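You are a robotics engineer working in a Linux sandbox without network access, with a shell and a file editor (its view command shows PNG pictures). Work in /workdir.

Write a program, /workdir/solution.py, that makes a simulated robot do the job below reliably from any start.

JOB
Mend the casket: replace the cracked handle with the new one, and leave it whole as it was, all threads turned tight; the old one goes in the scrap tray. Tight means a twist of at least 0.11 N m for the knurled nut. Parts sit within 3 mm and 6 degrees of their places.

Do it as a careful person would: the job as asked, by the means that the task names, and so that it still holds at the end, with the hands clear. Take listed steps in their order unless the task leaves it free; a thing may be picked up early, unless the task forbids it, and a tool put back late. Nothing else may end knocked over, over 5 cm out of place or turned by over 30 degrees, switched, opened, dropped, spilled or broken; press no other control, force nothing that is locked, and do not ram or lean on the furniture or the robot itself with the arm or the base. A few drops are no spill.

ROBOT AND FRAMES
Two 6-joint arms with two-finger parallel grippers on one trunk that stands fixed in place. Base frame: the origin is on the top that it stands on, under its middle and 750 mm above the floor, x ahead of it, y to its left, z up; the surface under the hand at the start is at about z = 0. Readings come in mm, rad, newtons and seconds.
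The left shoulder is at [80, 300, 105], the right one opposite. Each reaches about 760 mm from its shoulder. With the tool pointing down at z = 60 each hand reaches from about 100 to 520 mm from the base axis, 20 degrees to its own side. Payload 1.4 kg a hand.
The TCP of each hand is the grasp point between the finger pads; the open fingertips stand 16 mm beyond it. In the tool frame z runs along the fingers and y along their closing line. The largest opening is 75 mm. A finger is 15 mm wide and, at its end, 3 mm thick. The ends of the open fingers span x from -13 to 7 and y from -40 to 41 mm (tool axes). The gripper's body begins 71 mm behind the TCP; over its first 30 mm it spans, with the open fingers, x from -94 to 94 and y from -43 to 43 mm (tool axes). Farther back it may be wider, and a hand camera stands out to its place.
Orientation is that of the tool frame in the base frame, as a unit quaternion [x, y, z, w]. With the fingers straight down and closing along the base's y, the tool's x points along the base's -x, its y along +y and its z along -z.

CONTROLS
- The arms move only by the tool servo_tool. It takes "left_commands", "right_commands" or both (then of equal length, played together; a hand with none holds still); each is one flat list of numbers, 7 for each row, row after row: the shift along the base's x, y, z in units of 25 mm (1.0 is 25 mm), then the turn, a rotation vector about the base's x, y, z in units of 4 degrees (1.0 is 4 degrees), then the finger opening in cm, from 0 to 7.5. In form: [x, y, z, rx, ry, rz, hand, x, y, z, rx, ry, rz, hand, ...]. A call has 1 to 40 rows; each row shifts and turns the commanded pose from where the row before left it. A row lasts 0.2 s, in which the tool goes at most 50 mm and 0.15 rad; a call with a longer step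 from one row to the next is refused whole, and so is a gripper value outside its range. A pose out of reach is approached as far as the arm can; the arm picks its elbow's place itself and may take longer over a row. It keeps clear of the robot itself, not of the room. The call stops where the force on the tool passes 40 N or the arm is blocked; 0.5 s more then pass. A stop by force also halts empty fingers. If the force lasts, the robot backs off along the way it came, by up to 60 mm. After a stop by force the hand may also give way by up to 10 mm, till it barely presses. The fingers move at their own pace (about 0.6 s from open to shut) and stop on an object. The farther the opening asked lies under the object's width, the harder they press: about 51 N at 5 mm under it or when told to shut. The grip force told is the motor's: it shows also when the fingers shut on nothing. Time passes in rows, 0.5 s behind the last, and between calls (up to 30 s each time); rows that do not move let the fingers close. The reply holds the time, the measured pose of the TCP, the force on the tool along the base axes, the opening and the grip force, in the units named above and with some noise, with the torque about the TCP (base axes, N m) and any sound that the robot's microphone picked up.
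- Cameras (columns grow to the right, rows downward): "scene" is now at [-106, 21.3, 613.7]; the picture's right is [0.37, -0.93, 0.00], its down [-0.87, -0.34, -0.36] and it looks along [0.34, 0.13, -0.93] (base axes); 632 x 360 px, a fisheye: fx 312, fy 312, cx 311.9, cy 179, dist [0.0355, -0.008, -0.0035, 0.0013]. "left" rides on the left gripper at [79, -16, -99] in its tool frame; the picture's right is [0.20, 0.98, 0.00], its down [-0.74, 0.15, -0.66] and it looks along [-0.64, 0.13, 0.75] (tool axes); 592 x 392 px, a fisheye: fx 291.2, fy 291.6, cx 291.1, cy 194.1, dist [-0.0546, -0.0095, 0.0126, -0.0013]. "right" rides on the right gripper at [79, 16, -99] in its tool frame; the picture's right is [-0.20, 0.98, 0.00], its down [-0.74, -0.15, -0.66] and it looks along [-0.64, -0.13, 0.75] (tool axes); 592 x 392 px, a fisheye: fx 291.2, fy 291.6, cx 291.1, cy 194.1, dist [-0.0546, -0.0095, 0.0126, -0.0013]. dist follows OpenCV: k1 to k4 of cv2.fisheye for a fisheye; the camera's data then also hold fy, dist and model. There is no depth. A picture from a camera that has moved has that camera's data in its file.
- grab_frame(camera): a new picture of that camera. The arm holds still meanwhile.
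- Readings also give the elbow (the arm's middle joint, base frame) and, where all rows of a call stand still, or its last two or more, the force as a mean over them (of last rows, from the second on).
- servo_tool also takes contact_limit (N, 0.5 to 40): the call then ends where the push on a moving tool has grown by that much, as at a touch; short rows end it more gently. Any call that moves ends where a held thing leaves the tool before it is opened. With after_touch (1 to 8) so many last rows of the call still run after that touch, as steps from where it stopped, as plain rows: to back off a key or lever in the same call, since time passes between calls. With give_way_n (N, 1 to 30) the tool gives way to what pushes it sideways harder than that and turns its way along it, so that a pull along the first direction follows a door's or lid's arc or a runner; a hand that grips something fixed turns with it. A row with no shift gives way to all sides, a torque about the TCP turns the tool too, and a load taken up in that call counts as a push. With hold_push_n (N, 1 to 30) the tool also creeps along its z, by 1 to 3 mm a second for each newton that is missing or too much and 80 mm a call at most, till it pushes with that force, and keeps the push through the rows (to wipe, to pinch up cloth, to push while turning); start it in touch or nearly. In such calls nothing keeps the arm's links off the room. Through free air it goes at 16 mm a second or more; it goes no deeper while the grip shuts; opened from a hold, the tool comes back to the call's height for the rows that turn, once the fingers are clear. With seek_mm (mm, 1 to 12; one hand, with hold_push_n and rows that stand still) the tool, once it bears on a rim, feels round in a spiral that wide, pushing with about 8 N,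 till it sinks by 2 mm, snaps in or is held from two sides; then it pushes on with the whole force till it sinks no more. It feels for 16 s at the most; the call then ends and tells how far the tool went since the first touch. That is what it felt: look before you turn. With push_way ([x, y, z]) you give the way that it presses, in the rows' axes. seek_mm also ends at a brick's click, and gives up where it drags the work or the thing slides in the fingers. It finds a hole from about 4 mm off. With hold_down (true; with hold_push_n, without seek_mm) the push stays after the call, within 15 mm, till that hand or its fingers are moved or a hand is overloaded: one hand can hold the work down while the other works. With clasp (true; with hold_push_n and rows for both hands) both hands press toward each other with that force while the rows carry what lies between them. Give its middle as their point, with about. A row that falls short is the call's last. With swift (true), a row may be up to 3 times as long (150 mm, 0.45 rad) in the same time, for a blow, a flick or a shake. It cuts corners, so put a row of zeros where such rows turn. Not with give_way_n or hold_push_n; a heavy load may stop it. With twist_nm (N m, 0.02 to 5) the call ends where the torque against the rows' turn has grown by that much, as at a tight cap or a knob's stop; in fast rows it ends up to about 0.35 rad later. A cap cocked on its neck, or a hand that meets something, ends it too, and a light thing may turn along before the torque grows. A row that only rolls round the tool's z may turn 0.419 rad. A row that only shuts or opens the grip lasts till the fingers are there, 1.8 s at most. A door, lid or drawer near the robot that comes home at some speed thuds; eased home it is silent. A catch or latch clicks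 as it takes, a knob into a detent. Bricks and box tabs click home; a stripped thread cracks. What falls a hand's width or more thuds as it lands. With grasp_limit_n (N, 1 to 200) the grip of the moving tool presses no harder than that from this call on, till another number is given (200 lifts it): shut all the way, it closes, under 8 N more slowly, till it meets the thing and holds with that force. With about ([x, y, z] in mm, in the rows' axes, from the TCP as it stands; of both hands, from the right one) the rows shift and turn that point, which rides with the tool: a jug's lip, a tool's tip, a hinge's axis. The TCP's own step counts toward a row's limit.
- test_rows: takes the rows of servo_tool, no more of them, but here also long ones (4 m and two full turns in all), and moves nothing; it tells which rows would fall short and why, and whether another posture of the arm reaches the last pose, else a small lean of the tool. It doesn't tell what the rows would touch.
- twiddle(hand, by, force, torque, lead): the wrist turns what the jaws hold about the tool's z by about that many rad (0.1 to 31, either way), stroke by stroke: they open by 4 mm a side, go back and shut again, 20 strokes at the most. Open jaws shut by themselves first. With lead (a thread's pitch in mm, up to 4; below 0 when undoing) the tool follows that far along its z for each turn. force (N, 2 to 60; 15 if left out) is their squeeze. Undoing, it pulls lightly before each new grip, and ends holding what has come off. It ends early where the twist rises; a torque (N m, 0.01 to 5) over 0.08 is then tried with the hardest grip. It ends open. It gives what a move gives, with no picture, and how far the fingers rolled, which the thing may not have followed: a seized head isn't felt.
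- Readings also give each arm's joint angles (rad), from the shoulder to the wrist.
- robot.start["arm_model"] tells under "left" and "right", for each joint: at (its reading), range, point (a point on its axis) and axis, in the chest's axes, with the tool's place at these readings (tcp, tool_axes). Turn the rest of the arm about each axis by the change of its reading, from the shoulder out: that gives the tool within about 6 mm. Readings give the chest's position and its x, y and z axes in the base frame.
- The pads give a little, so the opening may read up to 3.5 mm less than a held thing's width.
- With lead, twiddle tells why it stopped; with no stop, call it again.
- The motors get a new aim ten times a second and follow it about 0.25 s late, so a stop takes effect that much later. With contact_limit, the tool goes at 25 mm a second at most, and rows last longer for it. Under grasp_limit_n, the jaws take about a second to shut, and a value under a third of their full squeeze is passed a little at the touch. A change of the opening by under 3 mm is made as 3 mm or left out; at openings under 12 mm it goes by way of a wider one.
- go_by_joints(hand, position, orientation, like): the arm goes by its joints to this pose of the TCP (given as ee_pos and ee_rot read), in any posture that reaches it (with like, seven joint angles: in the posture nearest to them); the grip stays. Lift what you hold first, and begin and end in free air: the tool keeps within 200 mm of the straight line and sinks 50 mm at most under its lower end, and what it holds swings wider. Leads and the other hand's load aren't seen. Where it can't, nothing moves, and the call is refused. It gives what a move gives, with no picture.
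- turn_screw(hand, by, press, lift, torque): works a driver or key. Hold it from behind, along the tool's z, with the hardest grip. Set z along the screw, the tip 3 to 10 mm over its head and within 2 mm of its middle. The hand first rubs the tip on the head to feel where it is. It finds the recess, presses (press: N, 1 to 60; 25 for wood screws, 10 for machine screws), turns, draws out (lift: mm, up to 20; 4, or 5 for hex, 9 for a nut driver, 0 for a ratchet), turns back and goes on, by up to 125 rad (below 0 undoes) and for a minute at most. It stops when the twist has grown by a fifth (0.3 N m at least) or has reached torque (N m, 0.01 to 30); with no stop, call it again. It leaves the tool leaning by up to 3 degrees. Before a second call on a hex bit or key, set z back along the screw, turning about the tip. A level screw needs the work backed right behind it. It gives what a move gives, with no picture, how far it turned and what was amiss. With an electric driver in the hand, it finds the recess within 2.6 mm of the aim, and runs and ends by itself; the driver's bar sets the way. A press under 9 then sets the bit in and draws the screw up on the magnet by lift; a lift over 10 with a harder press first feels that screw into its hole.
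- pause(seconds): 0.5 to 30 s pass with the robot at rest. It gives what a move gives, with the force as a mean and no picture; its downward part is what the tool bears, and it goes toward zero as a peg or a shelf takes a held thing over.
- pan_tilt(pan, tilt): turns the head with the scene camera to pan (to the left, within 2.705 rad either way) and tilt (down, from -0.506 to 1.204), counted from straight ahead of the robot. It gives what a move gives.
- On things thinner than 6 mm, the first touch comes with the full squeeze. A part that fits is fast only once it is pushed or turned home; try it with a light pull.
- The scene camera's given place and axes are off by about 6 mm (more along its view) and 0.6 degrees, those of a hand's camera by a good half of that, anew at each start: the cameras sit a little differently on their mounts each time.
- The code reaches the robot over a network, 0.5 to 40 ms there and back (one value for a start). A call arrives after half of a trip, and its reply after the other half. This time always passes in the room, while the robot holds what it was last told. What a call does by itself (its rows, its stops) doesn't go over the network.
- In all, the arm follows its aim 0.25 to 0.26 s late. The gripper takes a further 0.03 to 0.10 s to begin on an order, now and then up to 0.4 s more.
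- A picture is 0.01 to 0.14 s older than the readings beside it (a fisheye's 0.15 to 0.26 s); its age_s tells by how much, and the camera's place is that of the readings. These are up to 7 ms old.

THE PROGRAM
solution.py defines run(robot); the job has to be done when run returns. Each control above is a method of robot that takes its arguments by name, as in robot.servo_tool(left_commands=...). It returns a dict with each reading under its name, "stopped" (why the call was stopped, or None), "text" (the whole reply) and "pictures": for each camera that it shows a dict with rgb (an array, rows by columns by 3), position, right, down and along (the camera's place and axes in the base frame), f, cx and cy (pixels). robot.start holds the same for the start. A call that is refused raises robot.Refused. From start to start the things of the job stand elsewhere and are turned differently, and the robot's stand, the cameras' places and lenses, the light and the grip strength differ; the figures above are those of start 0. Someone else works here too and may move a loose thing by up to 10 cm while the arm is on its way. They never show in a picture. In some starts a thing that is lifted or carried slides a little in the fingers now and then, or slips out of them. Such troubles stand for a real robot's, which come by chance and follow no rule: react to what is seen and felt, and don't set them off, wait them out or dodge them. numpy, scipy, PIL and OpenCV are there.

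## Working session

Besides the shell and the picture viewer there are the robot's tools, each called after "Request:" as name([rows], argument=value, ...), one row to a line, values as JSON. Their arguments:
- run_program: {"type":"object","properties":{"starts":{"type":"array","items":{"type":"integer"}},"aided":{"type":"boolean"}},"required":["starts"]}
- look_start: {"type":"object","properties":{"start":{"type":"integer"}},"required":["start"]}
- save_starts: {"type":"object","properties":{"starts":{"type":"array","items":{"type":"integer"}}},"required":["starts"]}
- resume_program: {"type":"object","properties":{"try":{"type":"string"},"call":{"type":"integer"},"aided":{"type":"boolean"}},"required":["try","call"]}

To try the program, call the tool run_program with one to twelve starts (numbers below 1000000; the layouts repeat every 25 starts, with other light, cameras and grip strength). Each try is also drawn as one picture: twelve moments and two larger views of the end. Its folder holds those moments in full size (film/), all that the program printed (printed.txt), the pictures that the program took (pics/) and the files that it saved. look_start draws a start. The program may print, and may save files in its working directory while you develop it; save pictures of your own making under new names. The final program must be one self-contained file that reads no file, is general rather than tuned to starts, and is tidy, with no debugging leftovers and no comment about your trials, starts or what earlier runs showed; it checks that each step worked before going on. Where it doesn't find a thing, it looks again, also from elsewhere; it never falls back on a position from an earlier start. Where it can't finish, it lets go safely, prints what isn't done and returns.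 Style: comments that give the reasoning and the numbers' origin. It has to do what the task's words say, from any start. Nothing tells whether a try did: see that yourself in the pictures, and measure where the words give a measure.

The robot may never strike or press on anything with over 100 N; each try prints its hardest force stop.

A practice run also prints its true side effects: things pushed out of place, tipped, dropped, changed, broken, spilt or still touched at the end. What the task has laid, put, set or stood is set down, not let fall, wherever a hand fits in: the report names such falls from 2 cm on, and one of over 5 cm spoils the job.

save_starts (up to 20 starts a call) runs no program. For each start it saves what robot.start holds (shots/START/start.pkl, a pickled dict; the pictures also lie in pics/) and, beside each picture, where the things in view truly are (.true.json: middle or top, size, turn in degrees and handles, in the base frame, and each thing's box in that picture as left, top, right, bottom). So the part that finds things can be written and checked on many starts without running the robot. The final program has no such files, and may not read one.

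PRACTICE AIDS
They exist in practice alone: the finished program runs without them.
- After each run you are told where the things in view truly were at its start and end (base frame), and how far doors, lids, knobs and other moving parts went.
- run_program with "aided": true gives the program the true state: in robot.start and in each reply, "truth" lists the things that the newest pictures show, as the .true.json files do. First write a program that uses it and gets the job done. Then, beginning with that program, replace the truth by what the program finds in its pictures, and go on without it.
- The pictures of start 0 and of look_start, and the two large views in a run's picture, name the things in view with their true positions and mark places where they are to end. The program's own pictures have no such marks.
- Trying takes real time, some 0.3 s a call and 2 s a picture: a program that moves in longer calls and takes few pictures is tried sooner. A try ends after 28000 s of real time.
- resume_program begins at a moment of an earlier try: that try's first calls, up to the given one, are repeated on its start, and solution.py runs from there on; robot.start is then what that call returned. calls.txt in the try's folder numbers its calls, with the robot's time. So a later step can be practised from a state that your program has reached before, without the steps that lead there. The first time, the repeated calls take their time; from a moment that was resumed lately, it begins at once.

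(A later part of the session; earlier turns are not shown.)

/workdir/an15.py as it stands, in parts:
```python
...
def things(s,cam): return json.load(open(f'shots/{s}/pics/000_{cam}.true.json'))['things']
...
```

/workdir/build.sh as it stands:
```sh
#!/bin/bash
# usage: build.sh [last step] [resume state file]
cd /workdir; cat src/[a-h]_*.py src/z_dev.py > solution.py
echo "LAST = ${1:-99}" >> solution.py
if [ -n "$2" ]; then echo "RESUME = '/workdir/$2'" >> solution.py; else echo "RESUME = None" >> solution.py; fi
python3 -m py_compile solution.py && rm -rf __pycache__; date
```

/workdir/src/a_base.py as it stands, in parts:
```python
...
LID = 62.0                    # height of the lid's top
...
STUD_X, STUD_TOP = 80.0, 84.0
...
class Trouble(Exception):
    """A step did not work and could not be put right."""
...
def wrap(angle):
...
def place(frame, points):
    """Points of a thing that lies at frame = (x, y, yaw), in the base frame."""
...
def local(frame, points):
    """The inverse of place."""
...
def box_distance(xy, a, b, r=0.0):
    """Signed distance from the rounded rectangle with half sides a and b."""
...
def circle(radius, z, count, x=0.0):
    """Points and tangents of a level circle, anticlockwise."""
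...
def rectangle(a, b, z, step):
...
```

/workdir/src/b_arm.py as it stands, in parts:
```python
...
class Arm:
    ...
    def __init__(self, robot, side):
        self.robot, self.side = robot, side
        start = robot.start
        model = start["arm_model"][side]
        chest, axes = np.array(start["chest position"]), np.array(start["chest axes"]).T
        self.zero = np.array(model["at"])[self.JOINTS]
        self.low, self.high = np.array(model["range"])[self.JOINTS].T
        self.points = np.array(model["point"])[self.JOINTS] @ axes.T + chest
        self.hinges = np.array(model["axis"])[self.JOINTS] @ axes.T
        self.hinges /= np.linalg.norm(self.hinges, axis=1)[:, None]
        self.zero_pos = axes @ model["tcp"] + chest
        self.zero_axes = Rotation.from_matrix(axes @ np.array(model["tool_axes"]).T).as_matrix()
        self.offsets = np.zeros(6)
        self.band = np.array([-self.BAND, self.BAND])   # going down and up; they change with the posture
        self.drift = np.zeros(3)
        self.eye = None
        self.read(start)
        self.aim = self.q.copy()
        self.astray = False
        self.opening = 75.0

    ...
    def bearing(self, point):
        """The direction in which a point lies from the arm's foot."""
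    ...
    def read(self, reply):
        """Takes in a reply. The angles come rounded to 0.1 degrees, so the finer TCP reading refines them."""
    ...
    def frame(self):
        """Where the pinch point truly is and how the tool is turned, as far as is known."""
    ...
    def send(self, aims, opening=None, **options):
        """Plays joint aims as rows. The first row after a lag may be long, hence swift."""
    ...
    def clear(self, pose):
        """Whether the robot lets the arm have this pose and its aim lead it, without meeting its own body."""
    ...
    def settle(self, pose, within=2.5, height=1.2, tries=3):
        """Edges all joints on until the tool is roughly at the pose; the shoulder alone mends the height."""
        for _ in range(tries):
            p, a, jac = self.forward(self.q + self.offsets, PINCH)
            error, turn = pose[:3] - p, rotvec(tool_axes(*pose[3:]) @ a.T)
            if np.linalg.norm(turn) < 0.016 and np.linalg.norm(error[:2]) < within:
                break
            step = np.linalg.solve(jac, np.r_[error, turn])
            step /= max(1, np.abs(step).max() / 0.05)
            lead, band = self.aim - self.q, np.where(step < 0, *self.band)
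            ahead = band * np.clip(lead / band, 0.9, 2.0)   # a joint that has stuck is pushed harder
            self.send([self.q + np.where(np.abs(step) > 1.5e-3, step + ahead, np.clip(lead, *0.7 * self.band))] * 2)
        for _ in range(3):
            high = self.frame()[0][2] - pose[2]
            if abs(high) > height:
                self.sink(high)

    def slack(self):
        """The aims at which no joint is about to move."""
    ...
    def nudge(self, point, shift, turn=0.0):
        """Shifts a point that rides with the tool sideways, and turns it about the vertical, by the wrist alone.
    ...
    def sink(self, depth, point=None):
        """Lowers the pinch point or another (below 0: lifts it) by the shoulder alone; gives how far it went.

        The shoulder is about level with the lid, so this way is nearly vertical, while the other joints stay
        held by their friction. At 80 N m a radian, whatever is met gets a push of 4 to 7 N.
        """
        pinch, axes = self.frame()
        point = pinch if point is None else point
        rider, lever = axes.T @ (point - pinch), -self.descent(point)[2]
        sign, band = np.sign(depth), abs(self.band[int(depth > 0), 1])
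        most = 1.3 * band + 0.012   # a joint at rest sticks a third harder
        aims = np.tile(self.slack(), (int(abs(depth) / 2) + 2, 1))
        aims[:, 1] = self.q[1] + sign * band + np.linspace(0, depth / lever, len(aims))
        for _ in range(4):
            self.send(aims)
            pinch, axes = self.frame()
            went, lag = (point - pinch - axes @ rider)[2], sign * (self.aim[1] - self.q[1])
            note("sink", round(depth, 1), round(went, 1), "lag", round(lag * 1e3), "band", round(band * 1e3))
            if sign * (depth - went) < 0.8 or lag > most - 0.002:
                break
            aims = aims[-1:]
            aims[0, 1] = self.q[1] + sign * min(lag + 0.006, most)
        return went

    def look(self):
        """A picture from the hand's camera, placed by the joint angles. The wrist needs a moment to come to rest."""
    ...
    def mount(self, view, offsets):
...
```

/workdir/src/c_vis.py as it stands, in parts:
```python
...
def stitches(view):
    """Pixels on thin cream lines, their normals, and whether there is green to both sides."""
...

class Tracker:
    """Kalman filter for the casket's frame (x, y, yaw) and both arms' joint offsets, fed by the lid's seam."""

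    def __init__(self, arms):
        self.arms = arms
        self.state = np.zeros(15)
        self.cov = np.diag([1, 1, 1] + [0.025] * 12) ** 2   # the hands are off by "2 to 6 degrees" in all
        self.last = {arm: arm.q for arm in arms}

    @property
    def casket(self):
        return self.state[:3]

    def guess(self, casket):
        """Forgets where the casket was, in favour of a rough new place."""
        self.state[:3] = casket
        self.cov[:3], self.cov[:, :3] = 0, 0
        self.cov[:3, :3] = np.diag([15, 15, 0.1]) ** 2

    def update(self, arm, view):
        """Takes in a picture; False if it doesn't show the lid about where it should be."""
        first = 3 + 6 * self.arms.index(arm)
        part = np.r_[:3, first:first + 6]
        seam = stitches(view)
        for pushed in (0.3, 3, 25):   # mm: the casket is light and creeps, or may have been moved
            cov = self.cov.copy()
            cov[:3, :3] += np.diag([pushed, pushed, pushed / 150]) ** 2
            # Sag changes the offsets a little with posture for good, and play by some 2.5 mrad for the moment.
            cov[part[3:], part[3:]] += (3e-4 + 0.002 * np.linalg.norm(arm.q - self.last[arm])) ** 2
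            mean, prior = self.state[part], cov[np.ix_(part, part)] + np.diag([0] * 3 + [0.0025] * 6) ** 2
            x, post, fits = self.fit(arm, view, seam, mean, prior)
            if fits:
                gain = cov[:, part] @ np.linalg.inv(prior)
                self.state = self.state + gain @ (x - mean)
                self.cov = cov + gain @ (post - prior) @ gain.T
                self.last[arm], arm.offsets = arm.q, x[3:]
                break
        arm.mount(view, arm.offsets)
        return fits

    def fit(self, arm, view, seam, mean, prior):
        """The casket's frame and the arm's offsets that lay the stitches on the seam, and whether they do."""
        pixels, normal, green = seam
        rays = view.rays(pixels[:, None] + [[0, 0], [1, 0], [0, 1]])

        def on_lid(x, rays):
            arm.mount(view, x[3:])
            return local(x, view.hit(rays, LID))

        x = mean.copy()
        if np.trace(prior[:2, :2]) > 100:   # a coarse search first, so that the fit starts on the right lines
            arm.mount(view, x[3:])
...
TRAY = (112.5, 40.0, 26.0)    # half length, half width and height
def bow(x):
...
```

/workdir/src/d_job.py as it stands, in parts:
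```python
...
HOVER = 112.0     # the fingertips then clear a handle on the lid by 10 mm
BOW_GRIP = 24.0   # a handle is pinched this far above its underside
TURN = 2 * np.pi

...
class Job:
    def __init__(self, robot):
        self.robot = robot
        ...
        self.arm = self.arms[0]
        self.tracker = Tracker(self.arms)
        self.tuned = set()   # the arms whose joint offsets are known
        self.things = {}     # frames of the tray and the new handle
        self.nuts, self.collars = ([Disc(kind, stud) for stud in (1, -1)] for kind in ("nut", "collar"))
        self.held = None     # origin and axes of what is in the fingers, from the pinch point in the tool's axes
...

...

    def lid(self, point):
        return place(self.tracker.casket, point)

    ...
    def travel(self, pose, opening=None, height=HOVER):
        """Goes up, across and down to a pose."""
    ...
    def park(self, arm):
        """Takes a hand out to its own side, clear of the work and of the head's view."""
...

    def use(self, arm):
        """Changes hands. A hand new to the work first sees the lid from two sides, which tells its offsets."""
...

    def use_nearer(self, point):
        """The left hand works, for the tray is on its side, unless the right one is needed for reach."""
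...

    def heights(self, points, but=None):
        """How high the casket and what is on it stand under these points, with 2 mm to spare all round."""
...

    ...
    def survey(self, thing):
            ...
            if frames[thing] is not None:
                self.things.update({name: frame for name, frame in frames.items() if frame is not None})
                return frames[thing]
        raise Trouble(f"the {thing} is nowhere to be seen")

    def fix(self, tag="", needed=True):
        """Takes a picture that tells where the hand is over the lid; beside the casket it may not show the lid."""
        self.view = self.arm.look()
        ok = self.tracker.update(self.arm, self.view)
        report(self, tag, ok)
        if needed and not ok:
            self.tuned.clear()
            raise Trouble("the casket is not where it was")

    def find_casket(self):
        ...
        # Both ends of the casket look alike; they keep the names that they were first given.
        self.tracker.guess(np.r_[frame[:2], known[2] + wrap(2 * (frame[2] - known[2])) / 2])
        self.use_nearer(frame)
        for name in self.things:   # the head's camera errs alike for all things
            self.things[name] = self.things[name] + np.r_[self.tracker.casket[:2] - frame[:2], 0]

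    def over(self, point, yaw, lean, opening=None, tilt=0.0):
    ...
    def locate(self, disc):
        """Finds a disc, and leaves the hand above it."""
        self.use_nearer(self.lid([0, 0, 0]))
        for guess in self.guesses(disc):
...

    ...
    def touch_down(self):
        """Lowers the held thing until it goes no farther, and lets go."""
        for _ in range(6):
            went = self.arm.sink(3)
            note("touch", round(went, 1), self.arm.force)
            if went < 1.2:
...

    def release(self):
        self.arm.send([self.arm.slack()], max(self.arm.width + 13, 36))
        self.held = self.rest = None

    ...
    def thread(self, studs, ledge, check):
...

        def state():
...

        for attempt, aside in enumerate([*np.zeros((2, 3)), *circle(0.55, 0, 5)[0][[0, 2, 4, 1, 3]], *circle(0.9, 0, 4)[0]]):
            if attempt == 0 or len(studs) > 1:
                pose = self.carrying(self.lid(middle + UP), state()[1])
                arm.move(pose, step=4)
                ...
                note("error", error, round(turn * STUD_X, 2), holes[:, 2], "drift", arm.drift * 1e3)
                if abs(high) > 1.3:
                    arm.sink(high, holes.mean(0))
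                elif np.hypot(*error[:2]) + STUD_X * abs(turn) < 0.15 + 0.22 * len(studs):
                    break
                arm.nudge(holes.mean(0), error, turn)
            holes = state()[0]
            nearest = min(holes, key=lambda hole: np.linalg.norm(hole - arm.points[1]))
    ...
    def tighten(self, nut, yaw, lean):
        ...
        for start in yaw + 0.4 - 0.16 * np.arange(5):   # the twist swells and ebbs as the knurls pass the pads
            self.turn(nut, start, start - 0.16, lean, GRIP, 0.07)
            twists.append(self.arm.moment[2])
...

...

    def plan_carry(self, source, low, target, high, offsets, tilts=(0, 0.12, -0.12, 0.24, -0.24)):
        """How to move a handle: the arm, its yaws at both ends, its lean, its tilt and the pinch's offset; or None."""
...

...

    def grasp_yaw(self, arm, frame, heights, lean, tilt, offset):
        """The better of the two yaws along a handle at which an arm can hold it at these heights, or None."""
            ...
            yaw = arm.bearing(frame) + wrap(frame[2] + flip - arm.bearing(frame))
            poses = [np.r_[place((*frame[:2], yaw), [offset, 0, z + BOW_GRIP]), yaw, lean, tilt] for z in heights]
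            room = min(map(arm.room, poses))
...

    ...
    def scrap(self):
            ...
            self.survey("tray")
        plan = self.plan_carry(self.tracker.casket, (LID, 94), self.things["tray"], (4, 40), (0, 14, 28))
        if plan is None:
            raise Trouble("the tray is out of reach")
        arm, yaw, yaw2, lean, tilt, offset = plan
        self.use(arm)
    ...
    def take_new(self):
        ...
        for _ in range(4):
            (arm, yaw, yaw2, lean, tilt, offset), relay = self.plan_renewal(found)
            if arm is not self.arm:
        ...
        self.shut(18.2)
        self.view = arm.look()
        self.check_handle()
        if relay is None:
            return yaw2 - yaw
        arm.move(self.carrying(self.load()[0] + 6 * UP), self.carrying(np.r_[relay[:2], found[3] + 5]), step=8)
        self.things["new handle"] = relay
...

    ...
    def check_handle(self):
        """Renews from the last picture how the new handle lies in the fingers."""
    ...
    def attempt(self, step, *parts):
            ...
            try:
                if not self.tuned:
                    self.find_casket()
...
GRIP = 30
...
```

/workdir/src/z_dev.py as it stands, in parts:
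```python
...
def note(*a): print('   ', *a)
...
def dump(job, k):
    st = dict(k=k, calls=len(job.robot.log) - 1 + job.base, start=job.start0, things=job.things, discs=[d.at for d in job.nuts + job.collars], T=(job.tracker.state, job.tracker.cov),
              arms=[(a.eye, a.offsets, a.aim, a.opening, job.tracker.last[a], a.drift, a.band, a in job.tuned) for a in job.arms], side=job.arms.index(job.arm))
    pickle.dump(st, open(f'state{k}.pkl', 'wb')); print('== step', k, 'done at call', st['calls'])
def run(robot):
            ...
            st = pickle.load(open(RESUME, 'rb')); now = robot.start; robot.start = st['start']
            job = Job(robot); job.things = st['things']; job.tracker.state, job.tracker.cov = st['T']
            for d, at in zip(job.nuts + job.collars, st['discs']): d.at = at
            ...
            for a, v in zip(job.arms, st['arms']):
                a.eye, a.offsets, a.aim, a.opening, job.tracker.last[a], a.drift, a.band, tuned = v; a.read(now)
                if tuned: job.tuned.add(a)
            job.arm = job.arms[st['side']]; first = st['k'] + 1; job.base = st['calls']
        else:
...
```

View /workdir/shots/7/pics/000_scene.png

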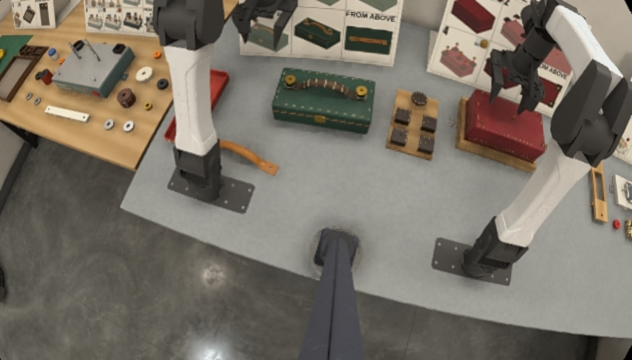

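```bash
cd /workdir && mkdir -p old/v3 && cp src/*.py old/v3/ && python3 - <<'E'
import re
def sub(f,a,b):
    t=open(f).read(); assert t.count(a)==1,(f,a,t.count(a)); open(f,'w').write(t.replace(a,b))
B,C,D,Z='src/b_arm.py','src/c_vis.py','src/d_job.py','src/z_dev.py'
sub(B,"""        for _ in range(3):
            self.send([np.r_[self.slack()[:3], goal - self.drift + swing] for swing in self.DITHER])
            miss = self.q[3:] - goal
            self.drift = np.clip(self.drift + 0.7 * miss, -0.008, 0.008)
""","""        for _ in range(4):
            self.send([np.r_[self.slack()[:3], goal - self.drift + swing] for swing in self.DITHER])
            miss = self.q[3:] - goal
            self.drift = np.clip(self.drift + 0.7 * miss, -0.03, 0.03)
""")
sub(B,"""        most = 1.3 * band + 0.012   # a joint at rest sticks a third harder
""","""        most = max(2 * band, 0.02) + 0.01 if depth > 0 else 0.06   # at rest it may stick twice as hard
""")
sub(B,"""        for _ in range(4):
            self.send(aims)
""","""        for _ in range(6):
            self.send(aims)
""")
sub(B,"""        self.eye = None
""","""        self.eye = None
        self.tracker = Tracker(self)
""")
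t=open(C).read()
a=t.index('class Tracker:'); b=t.index('    def fit(self, arm, view, seam')
t=t[:a]+'''class Tracker:
    """Kalman filter for the casket's frame (x, y, yaw) and an arm's joint offsets, fed by the lid's seam."""

    def __init__(self, arm):
        self.arm, self.last = arm, None
        self.state = np.zeros(9)
        # The hand is off by "2 to 6 degrees", and most of that lies in the wrist.
        self.cov = np.diag([1, 1, 1, 0.012, 0.02, 0.025, 0.05, 0.04, 0.04]) ** 2

    @property
    def casket(self):
        return self.state[:3]

    def guess(self, casket):
        """Forgets where the casket was, in favour of a rough new place."""
        self.state[:3] = casket
        self.cov[:3], self.cov[:, :3] = 0, 0
        self.cov[:3, :3] = np.diag([22, 22, 0.1]) ** 2

    def update(self, view):
        """Takes in a picture; False if it doesn't show the lid about where it should be."""
        arm, seam = self.arm, stitches(view)
        # Sag changes the offsets a little with posture for good, and play by some 2.5 mrad for the moment.
        sag = 0 if self.last is None else 3e-4 + 0.002 * np.linalg.norm(arm.q - self.last)
        for pushed in (0.3, 3, 25):   # mm: the casket is light and creeps, or may have been moved
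            cov = self.cov + np.diag([pushed, pushed, pushed / 150] + [sag] * 6) ** 2
            prior = cov + np.diag([0] * 3 + [0.0025] * 6) ** 2
            x, post, fits = self.fit(view, seam, self.state, prior)
            if fits:
                gain = cov @ np.linalg.inv(prior)
                self.state = self.state + gain @ (x - self.state)
                self.cov = cov + gain @ (post - prior) @ gain.T
                self.last, arm.offsets = arm.q, x[3:]
                break
        arm.mount(view, arm.offsets)
        return fits

'''+t[b:].replace('def fit(self, arm, view, seam','def fit(self, view, seam').replace("        pixels, normal, green = seam\n","        arm, (pixels, normal, green) = self.arm, seam\n")
open(C,'w').write(t)

sub(D,"""        self.tracker = Tracker(self.arms)
        self.tuned = set()   # the arms whose joint offsets are known
        self.things = {}     # frames of the tray and the new handle
""","""        self.lost = True     # whether the casket has to be looked for
        self.things = {}     # frames of the tray and the handles
        self.shift = np.zeros(3)   # from the head's idea of the base frame to the working arm's
""")
sub(D,"""    def lid(self, point):
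""","""    @property
    def tracker(self):
        return self.arm.tracker

    def lid(self, point):
""")
t=open(D).read()
a=t.index('    def use(self, arm):'); b=t.index('    def heights(')
t=t[:a]+'''    def use(self, arm, casket=None):
        """Changes hands, or starts afresh from a rough frame of the casket.

        The lid, seen from two sides, tells the arm's offsets. With them each arm has an idea of the base frame
        of its own, which is consistent but may lie 35 mm aside; all known places are shifted alike.
        """
        if arm is self.arm and casket is None:
            return
        casket = self.tracker.casket.copy() if casket is None else casket
        if arm is not self.arm:
            self.park(self.arm)
        self.arm, self.lost = arm, True
        self.tracker.guess(casket)
        for turn in (0.5, -0.5):
            centre = self.lid([0, 0, 135])
            self.travel(np.r_[centre, arm.bearing(centre) + turn, 0, 0], 75)
            self.fix("first")
        shift = np.r_[self.tracker.casket[:2] - casket[:2], 0]
        self.things = {name: frame + shift for name, frame in self.things.items()}
        self.shift, self.lost = self.shift + shift, False

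    def nearer(self, point):
        """The left hand works, for the tray is on its side, unless the right one is needed for reach."""
        left, right = (np.linalg.norm(point[:2] - arm.points[0, :2]) for arm in self.arms)
        return self.arms[int(left > max(right, 470))]

'''+t[b:]
open(D,'w').write(t)
sub(D,"""                self.things.update({name: frame for name, frame in frames.items() if frame is not None})
                return frames[thing]
""","""                self.things.update({name: frame + self.shift for name, frame in frames.items() if frame is not None})
                return self.things[thing]
""")
sub(D,"ok = self.tracker.update(self.arm, self.view)","ok = self.tracker.update(self.view)")
sub(D,"            self.tuned.clear()\n","            self.lost = True\n")
sub(D,"""        self.tracker.guess(np.r_[frame[:2], known[2] + wrap(2 * (frame[2] - known[2])) / 2])
        self.use_nearer(frame)
        for name in self.things:   # the head's camera errs alike for all things
            self.things[name] = self.things[name] + np.r_[self.tracker.casket[:2] - frame[:2], 0]
""","""        self.use(self.nearer(frame), np.r_[frame[:2], known[2] + wrap(2 * (frame[2] - known[2])) / 2])
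""")
t=open(D).read()
t=t.replace("self.use_nearer(self.lid([0, 0, 0]))","self.use(self.nearer(self.tracker.casket))").replace("if not self.tuned:","if self.lost:")
open(D,'w').write(t)
sub(D,"max(self.arm.width + 13, 36))","np.clip(self.arm.width + 13, 36, 75))")
sub(D,"""        for attempt, aside in enumerate([*np.zeros((2, 3)), *circle(0.55, 0, 5)[0][[0, 2, 4, 1, 3]], *circle(0.9, 0, 4)[0]]):
            if attempt == 0 or len(studs) > 1:
""","""        off = np.inf
        for attempt, aside in enumerate([*np.zeros((2, 3)), *circle(0.55, 0, 5)[0][[0, 2, 4, 1, 3]], *circle(0.9, 0, 4)[0]]):
            if off > 1.5 or len(studs) > 1:
""")
sub(D,"""                if abs(high) > 1.3:
                    arm.sink(high, holes.mean(0))
                elif np.hypot(*error[:2]) + STUD_X * abs(turn) < 0.15 + 0.22 * len(studs):
                    break
                arm.nudge(holes.mean(0), error, turn)
""","""                off = np.hypot(*error[:2]) + STUD_X * abs(turn)
                if abs(high) > 1.3:
                    arm.sink(high, holes.mean(0))
                elif off < 0.15 + 0.22 * len(studs):
                    break
                arm.nudge(holes.mean(0), error, turn)
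            if off > 1.5:
                continue
""")
# planning
t=open(D).read()
a=t.index('    def plan_carry('); b=t.index('    def grasp_yaw(')
t=t[:a]+'''    def plan_carry(self, source, low, targets, high, offsets, leans=np.arange(0, 0.45, 0.1), tilts=(0, 0.12, 0.24)):
        """How to move a handle from a frame and range of heights to the first of the targets that will do.

        Gives the arm, its yaws at both ends, its lean, its tilt, the pinch's offset and the target; or None.
        """
        options = [(abs(lean) + 2 * tilt + 0.35 * side + 0.12 * k, side, lean, sign * tilt, offset)
                   for side in (0, 1) for lean in leans for tilt in tilts for sign in (1, -1) for k, offset in enumerate(offsets)]
        for _, side, *hold in sorted(set(options)):
            first = self.grasp_yaw(self.arms[side], source, low, *hold)
            for target in targets if first is not None else []:
                second = self.grasp_yaw(self.arms[side], target, high, *hold)
                if second is not None:
                    note("plan", side, np.array([first, second, *hold]), target)
                    return self.arms[side], first, second, *hold, target
        return None

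    def plan_renewal(self, found):
        """A plan that takes the new handle to the studs, and True; or, where no one grip can do that, a plan
        that draws it to a free place on the bench first, and False."""
        # Pinched 28 mm towards the camera, the nearer hole lies right under it.
        plan = self.plan_carry(found, (0, 20), [self.tracker.casket], (LID, 92), (-28,))
        if plan is not None:
            return plan, True
        # The left arm has the most room 280 mm from its foot.
        foot, relays = self.arms[0].points[0, :2], []
        for distance, way in itertools.product((60, 90, 120), np.arange(0, TURN, 0.3)):
            relay = np.r_[place((*found[:2], way), [distance, 0, 0])[:2], found[2]]
            edge = place(relay, rectangle(94, 12, 0, 12)[0])
            if min(box_distance(local(self.tracker.casket, edge), 112, 60).min(),
                   box_distance(local(self.things["tray"], edge), *TRAY[:2]).min()) > 18:
                relays.append((abs(np.linalg.norm(relay[:2] - foot) - 280) + 0.3 * distance, *relay))
        plan = self.plan_carry(found, (0, 8), np.array(sorted(relays)).reshape(-1, 4)[:3, 1:], (0, 8), (0, -28, 28, -46, 46),
                               np.arange(-0.3, 0.7, 0.15), (0, 0.15, 0.3))
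        if plan is None:
            raise Trouble("the new handle is out of reach")
        return plan, False

'''+t[b:]
open(D,'w').write(t)
sub(D,"""offset, 0, z + BOW_GRIP]), yaw""","""offset, 0, z + bow(offset)[0]]), yaw""")
sub(D,"""BOW_GRIP = 24.0   # a handle is pinched this far above its underside
""","")
sub(D,"""(LID, 94), self.things["tray"], (4, 40)""","""(LID, 94), [self.things["tray"]], (4, 40)""")
sub(D,"arm, yaw, yaw2, lean, tilt, offset = plan","arm, yaw, yaw2, lean, tilt, offset, _ = plan")
sub(D,"(arm, yaw, yaw2, lean, tilt, offset), relay = self.plan_renewal(found)","(arm, yaw, yaw2, lean, tilt, offset, relay), direct = self.plan_renewal(found)")
sub(D,"""        self.view = arm.look()
        self.check_handle()
        if relay is None:
            return yaw2 - yaw
""","""        if direct:
            self.view = arm.look()
            self.check_handle()
            return yaw2 - yaw
""")
sub(D,"""            self.turn(nut, start, start - 0.16, lean, GRIP, 0.07)""","""            self.turn(nut, start, start - 0.16, lean, GRIP, 0.07)""")
sub(Z,"T=(job.tracker.state, job.tracker.cov),","shift=job.shift,")
sub(Z,"job.tracker.last[a], a.drift, a.band, a in job.tuned) for a in job.arms]","a.tracker.last, a.drift, a.band, a.tracker.state, a.tracker.cov) for a in job.arms]")
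sub(Z,"job.tracker.state, job.tracker.cov = st['T']","job.shift = st['shift']; job.lost = False")
sub(Z,"""job.tracker.last[a], a.drift, a.band, tuned = v; a.read(now)
                if tuned: job.tuned.add(a)
""","""a.tracker.last, a.drift, a.band, a.tracker.state, a.tracker.cov = v; a.read(now)
""")
E
./build.sh
```

```text
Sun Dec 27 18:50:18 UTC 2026
```

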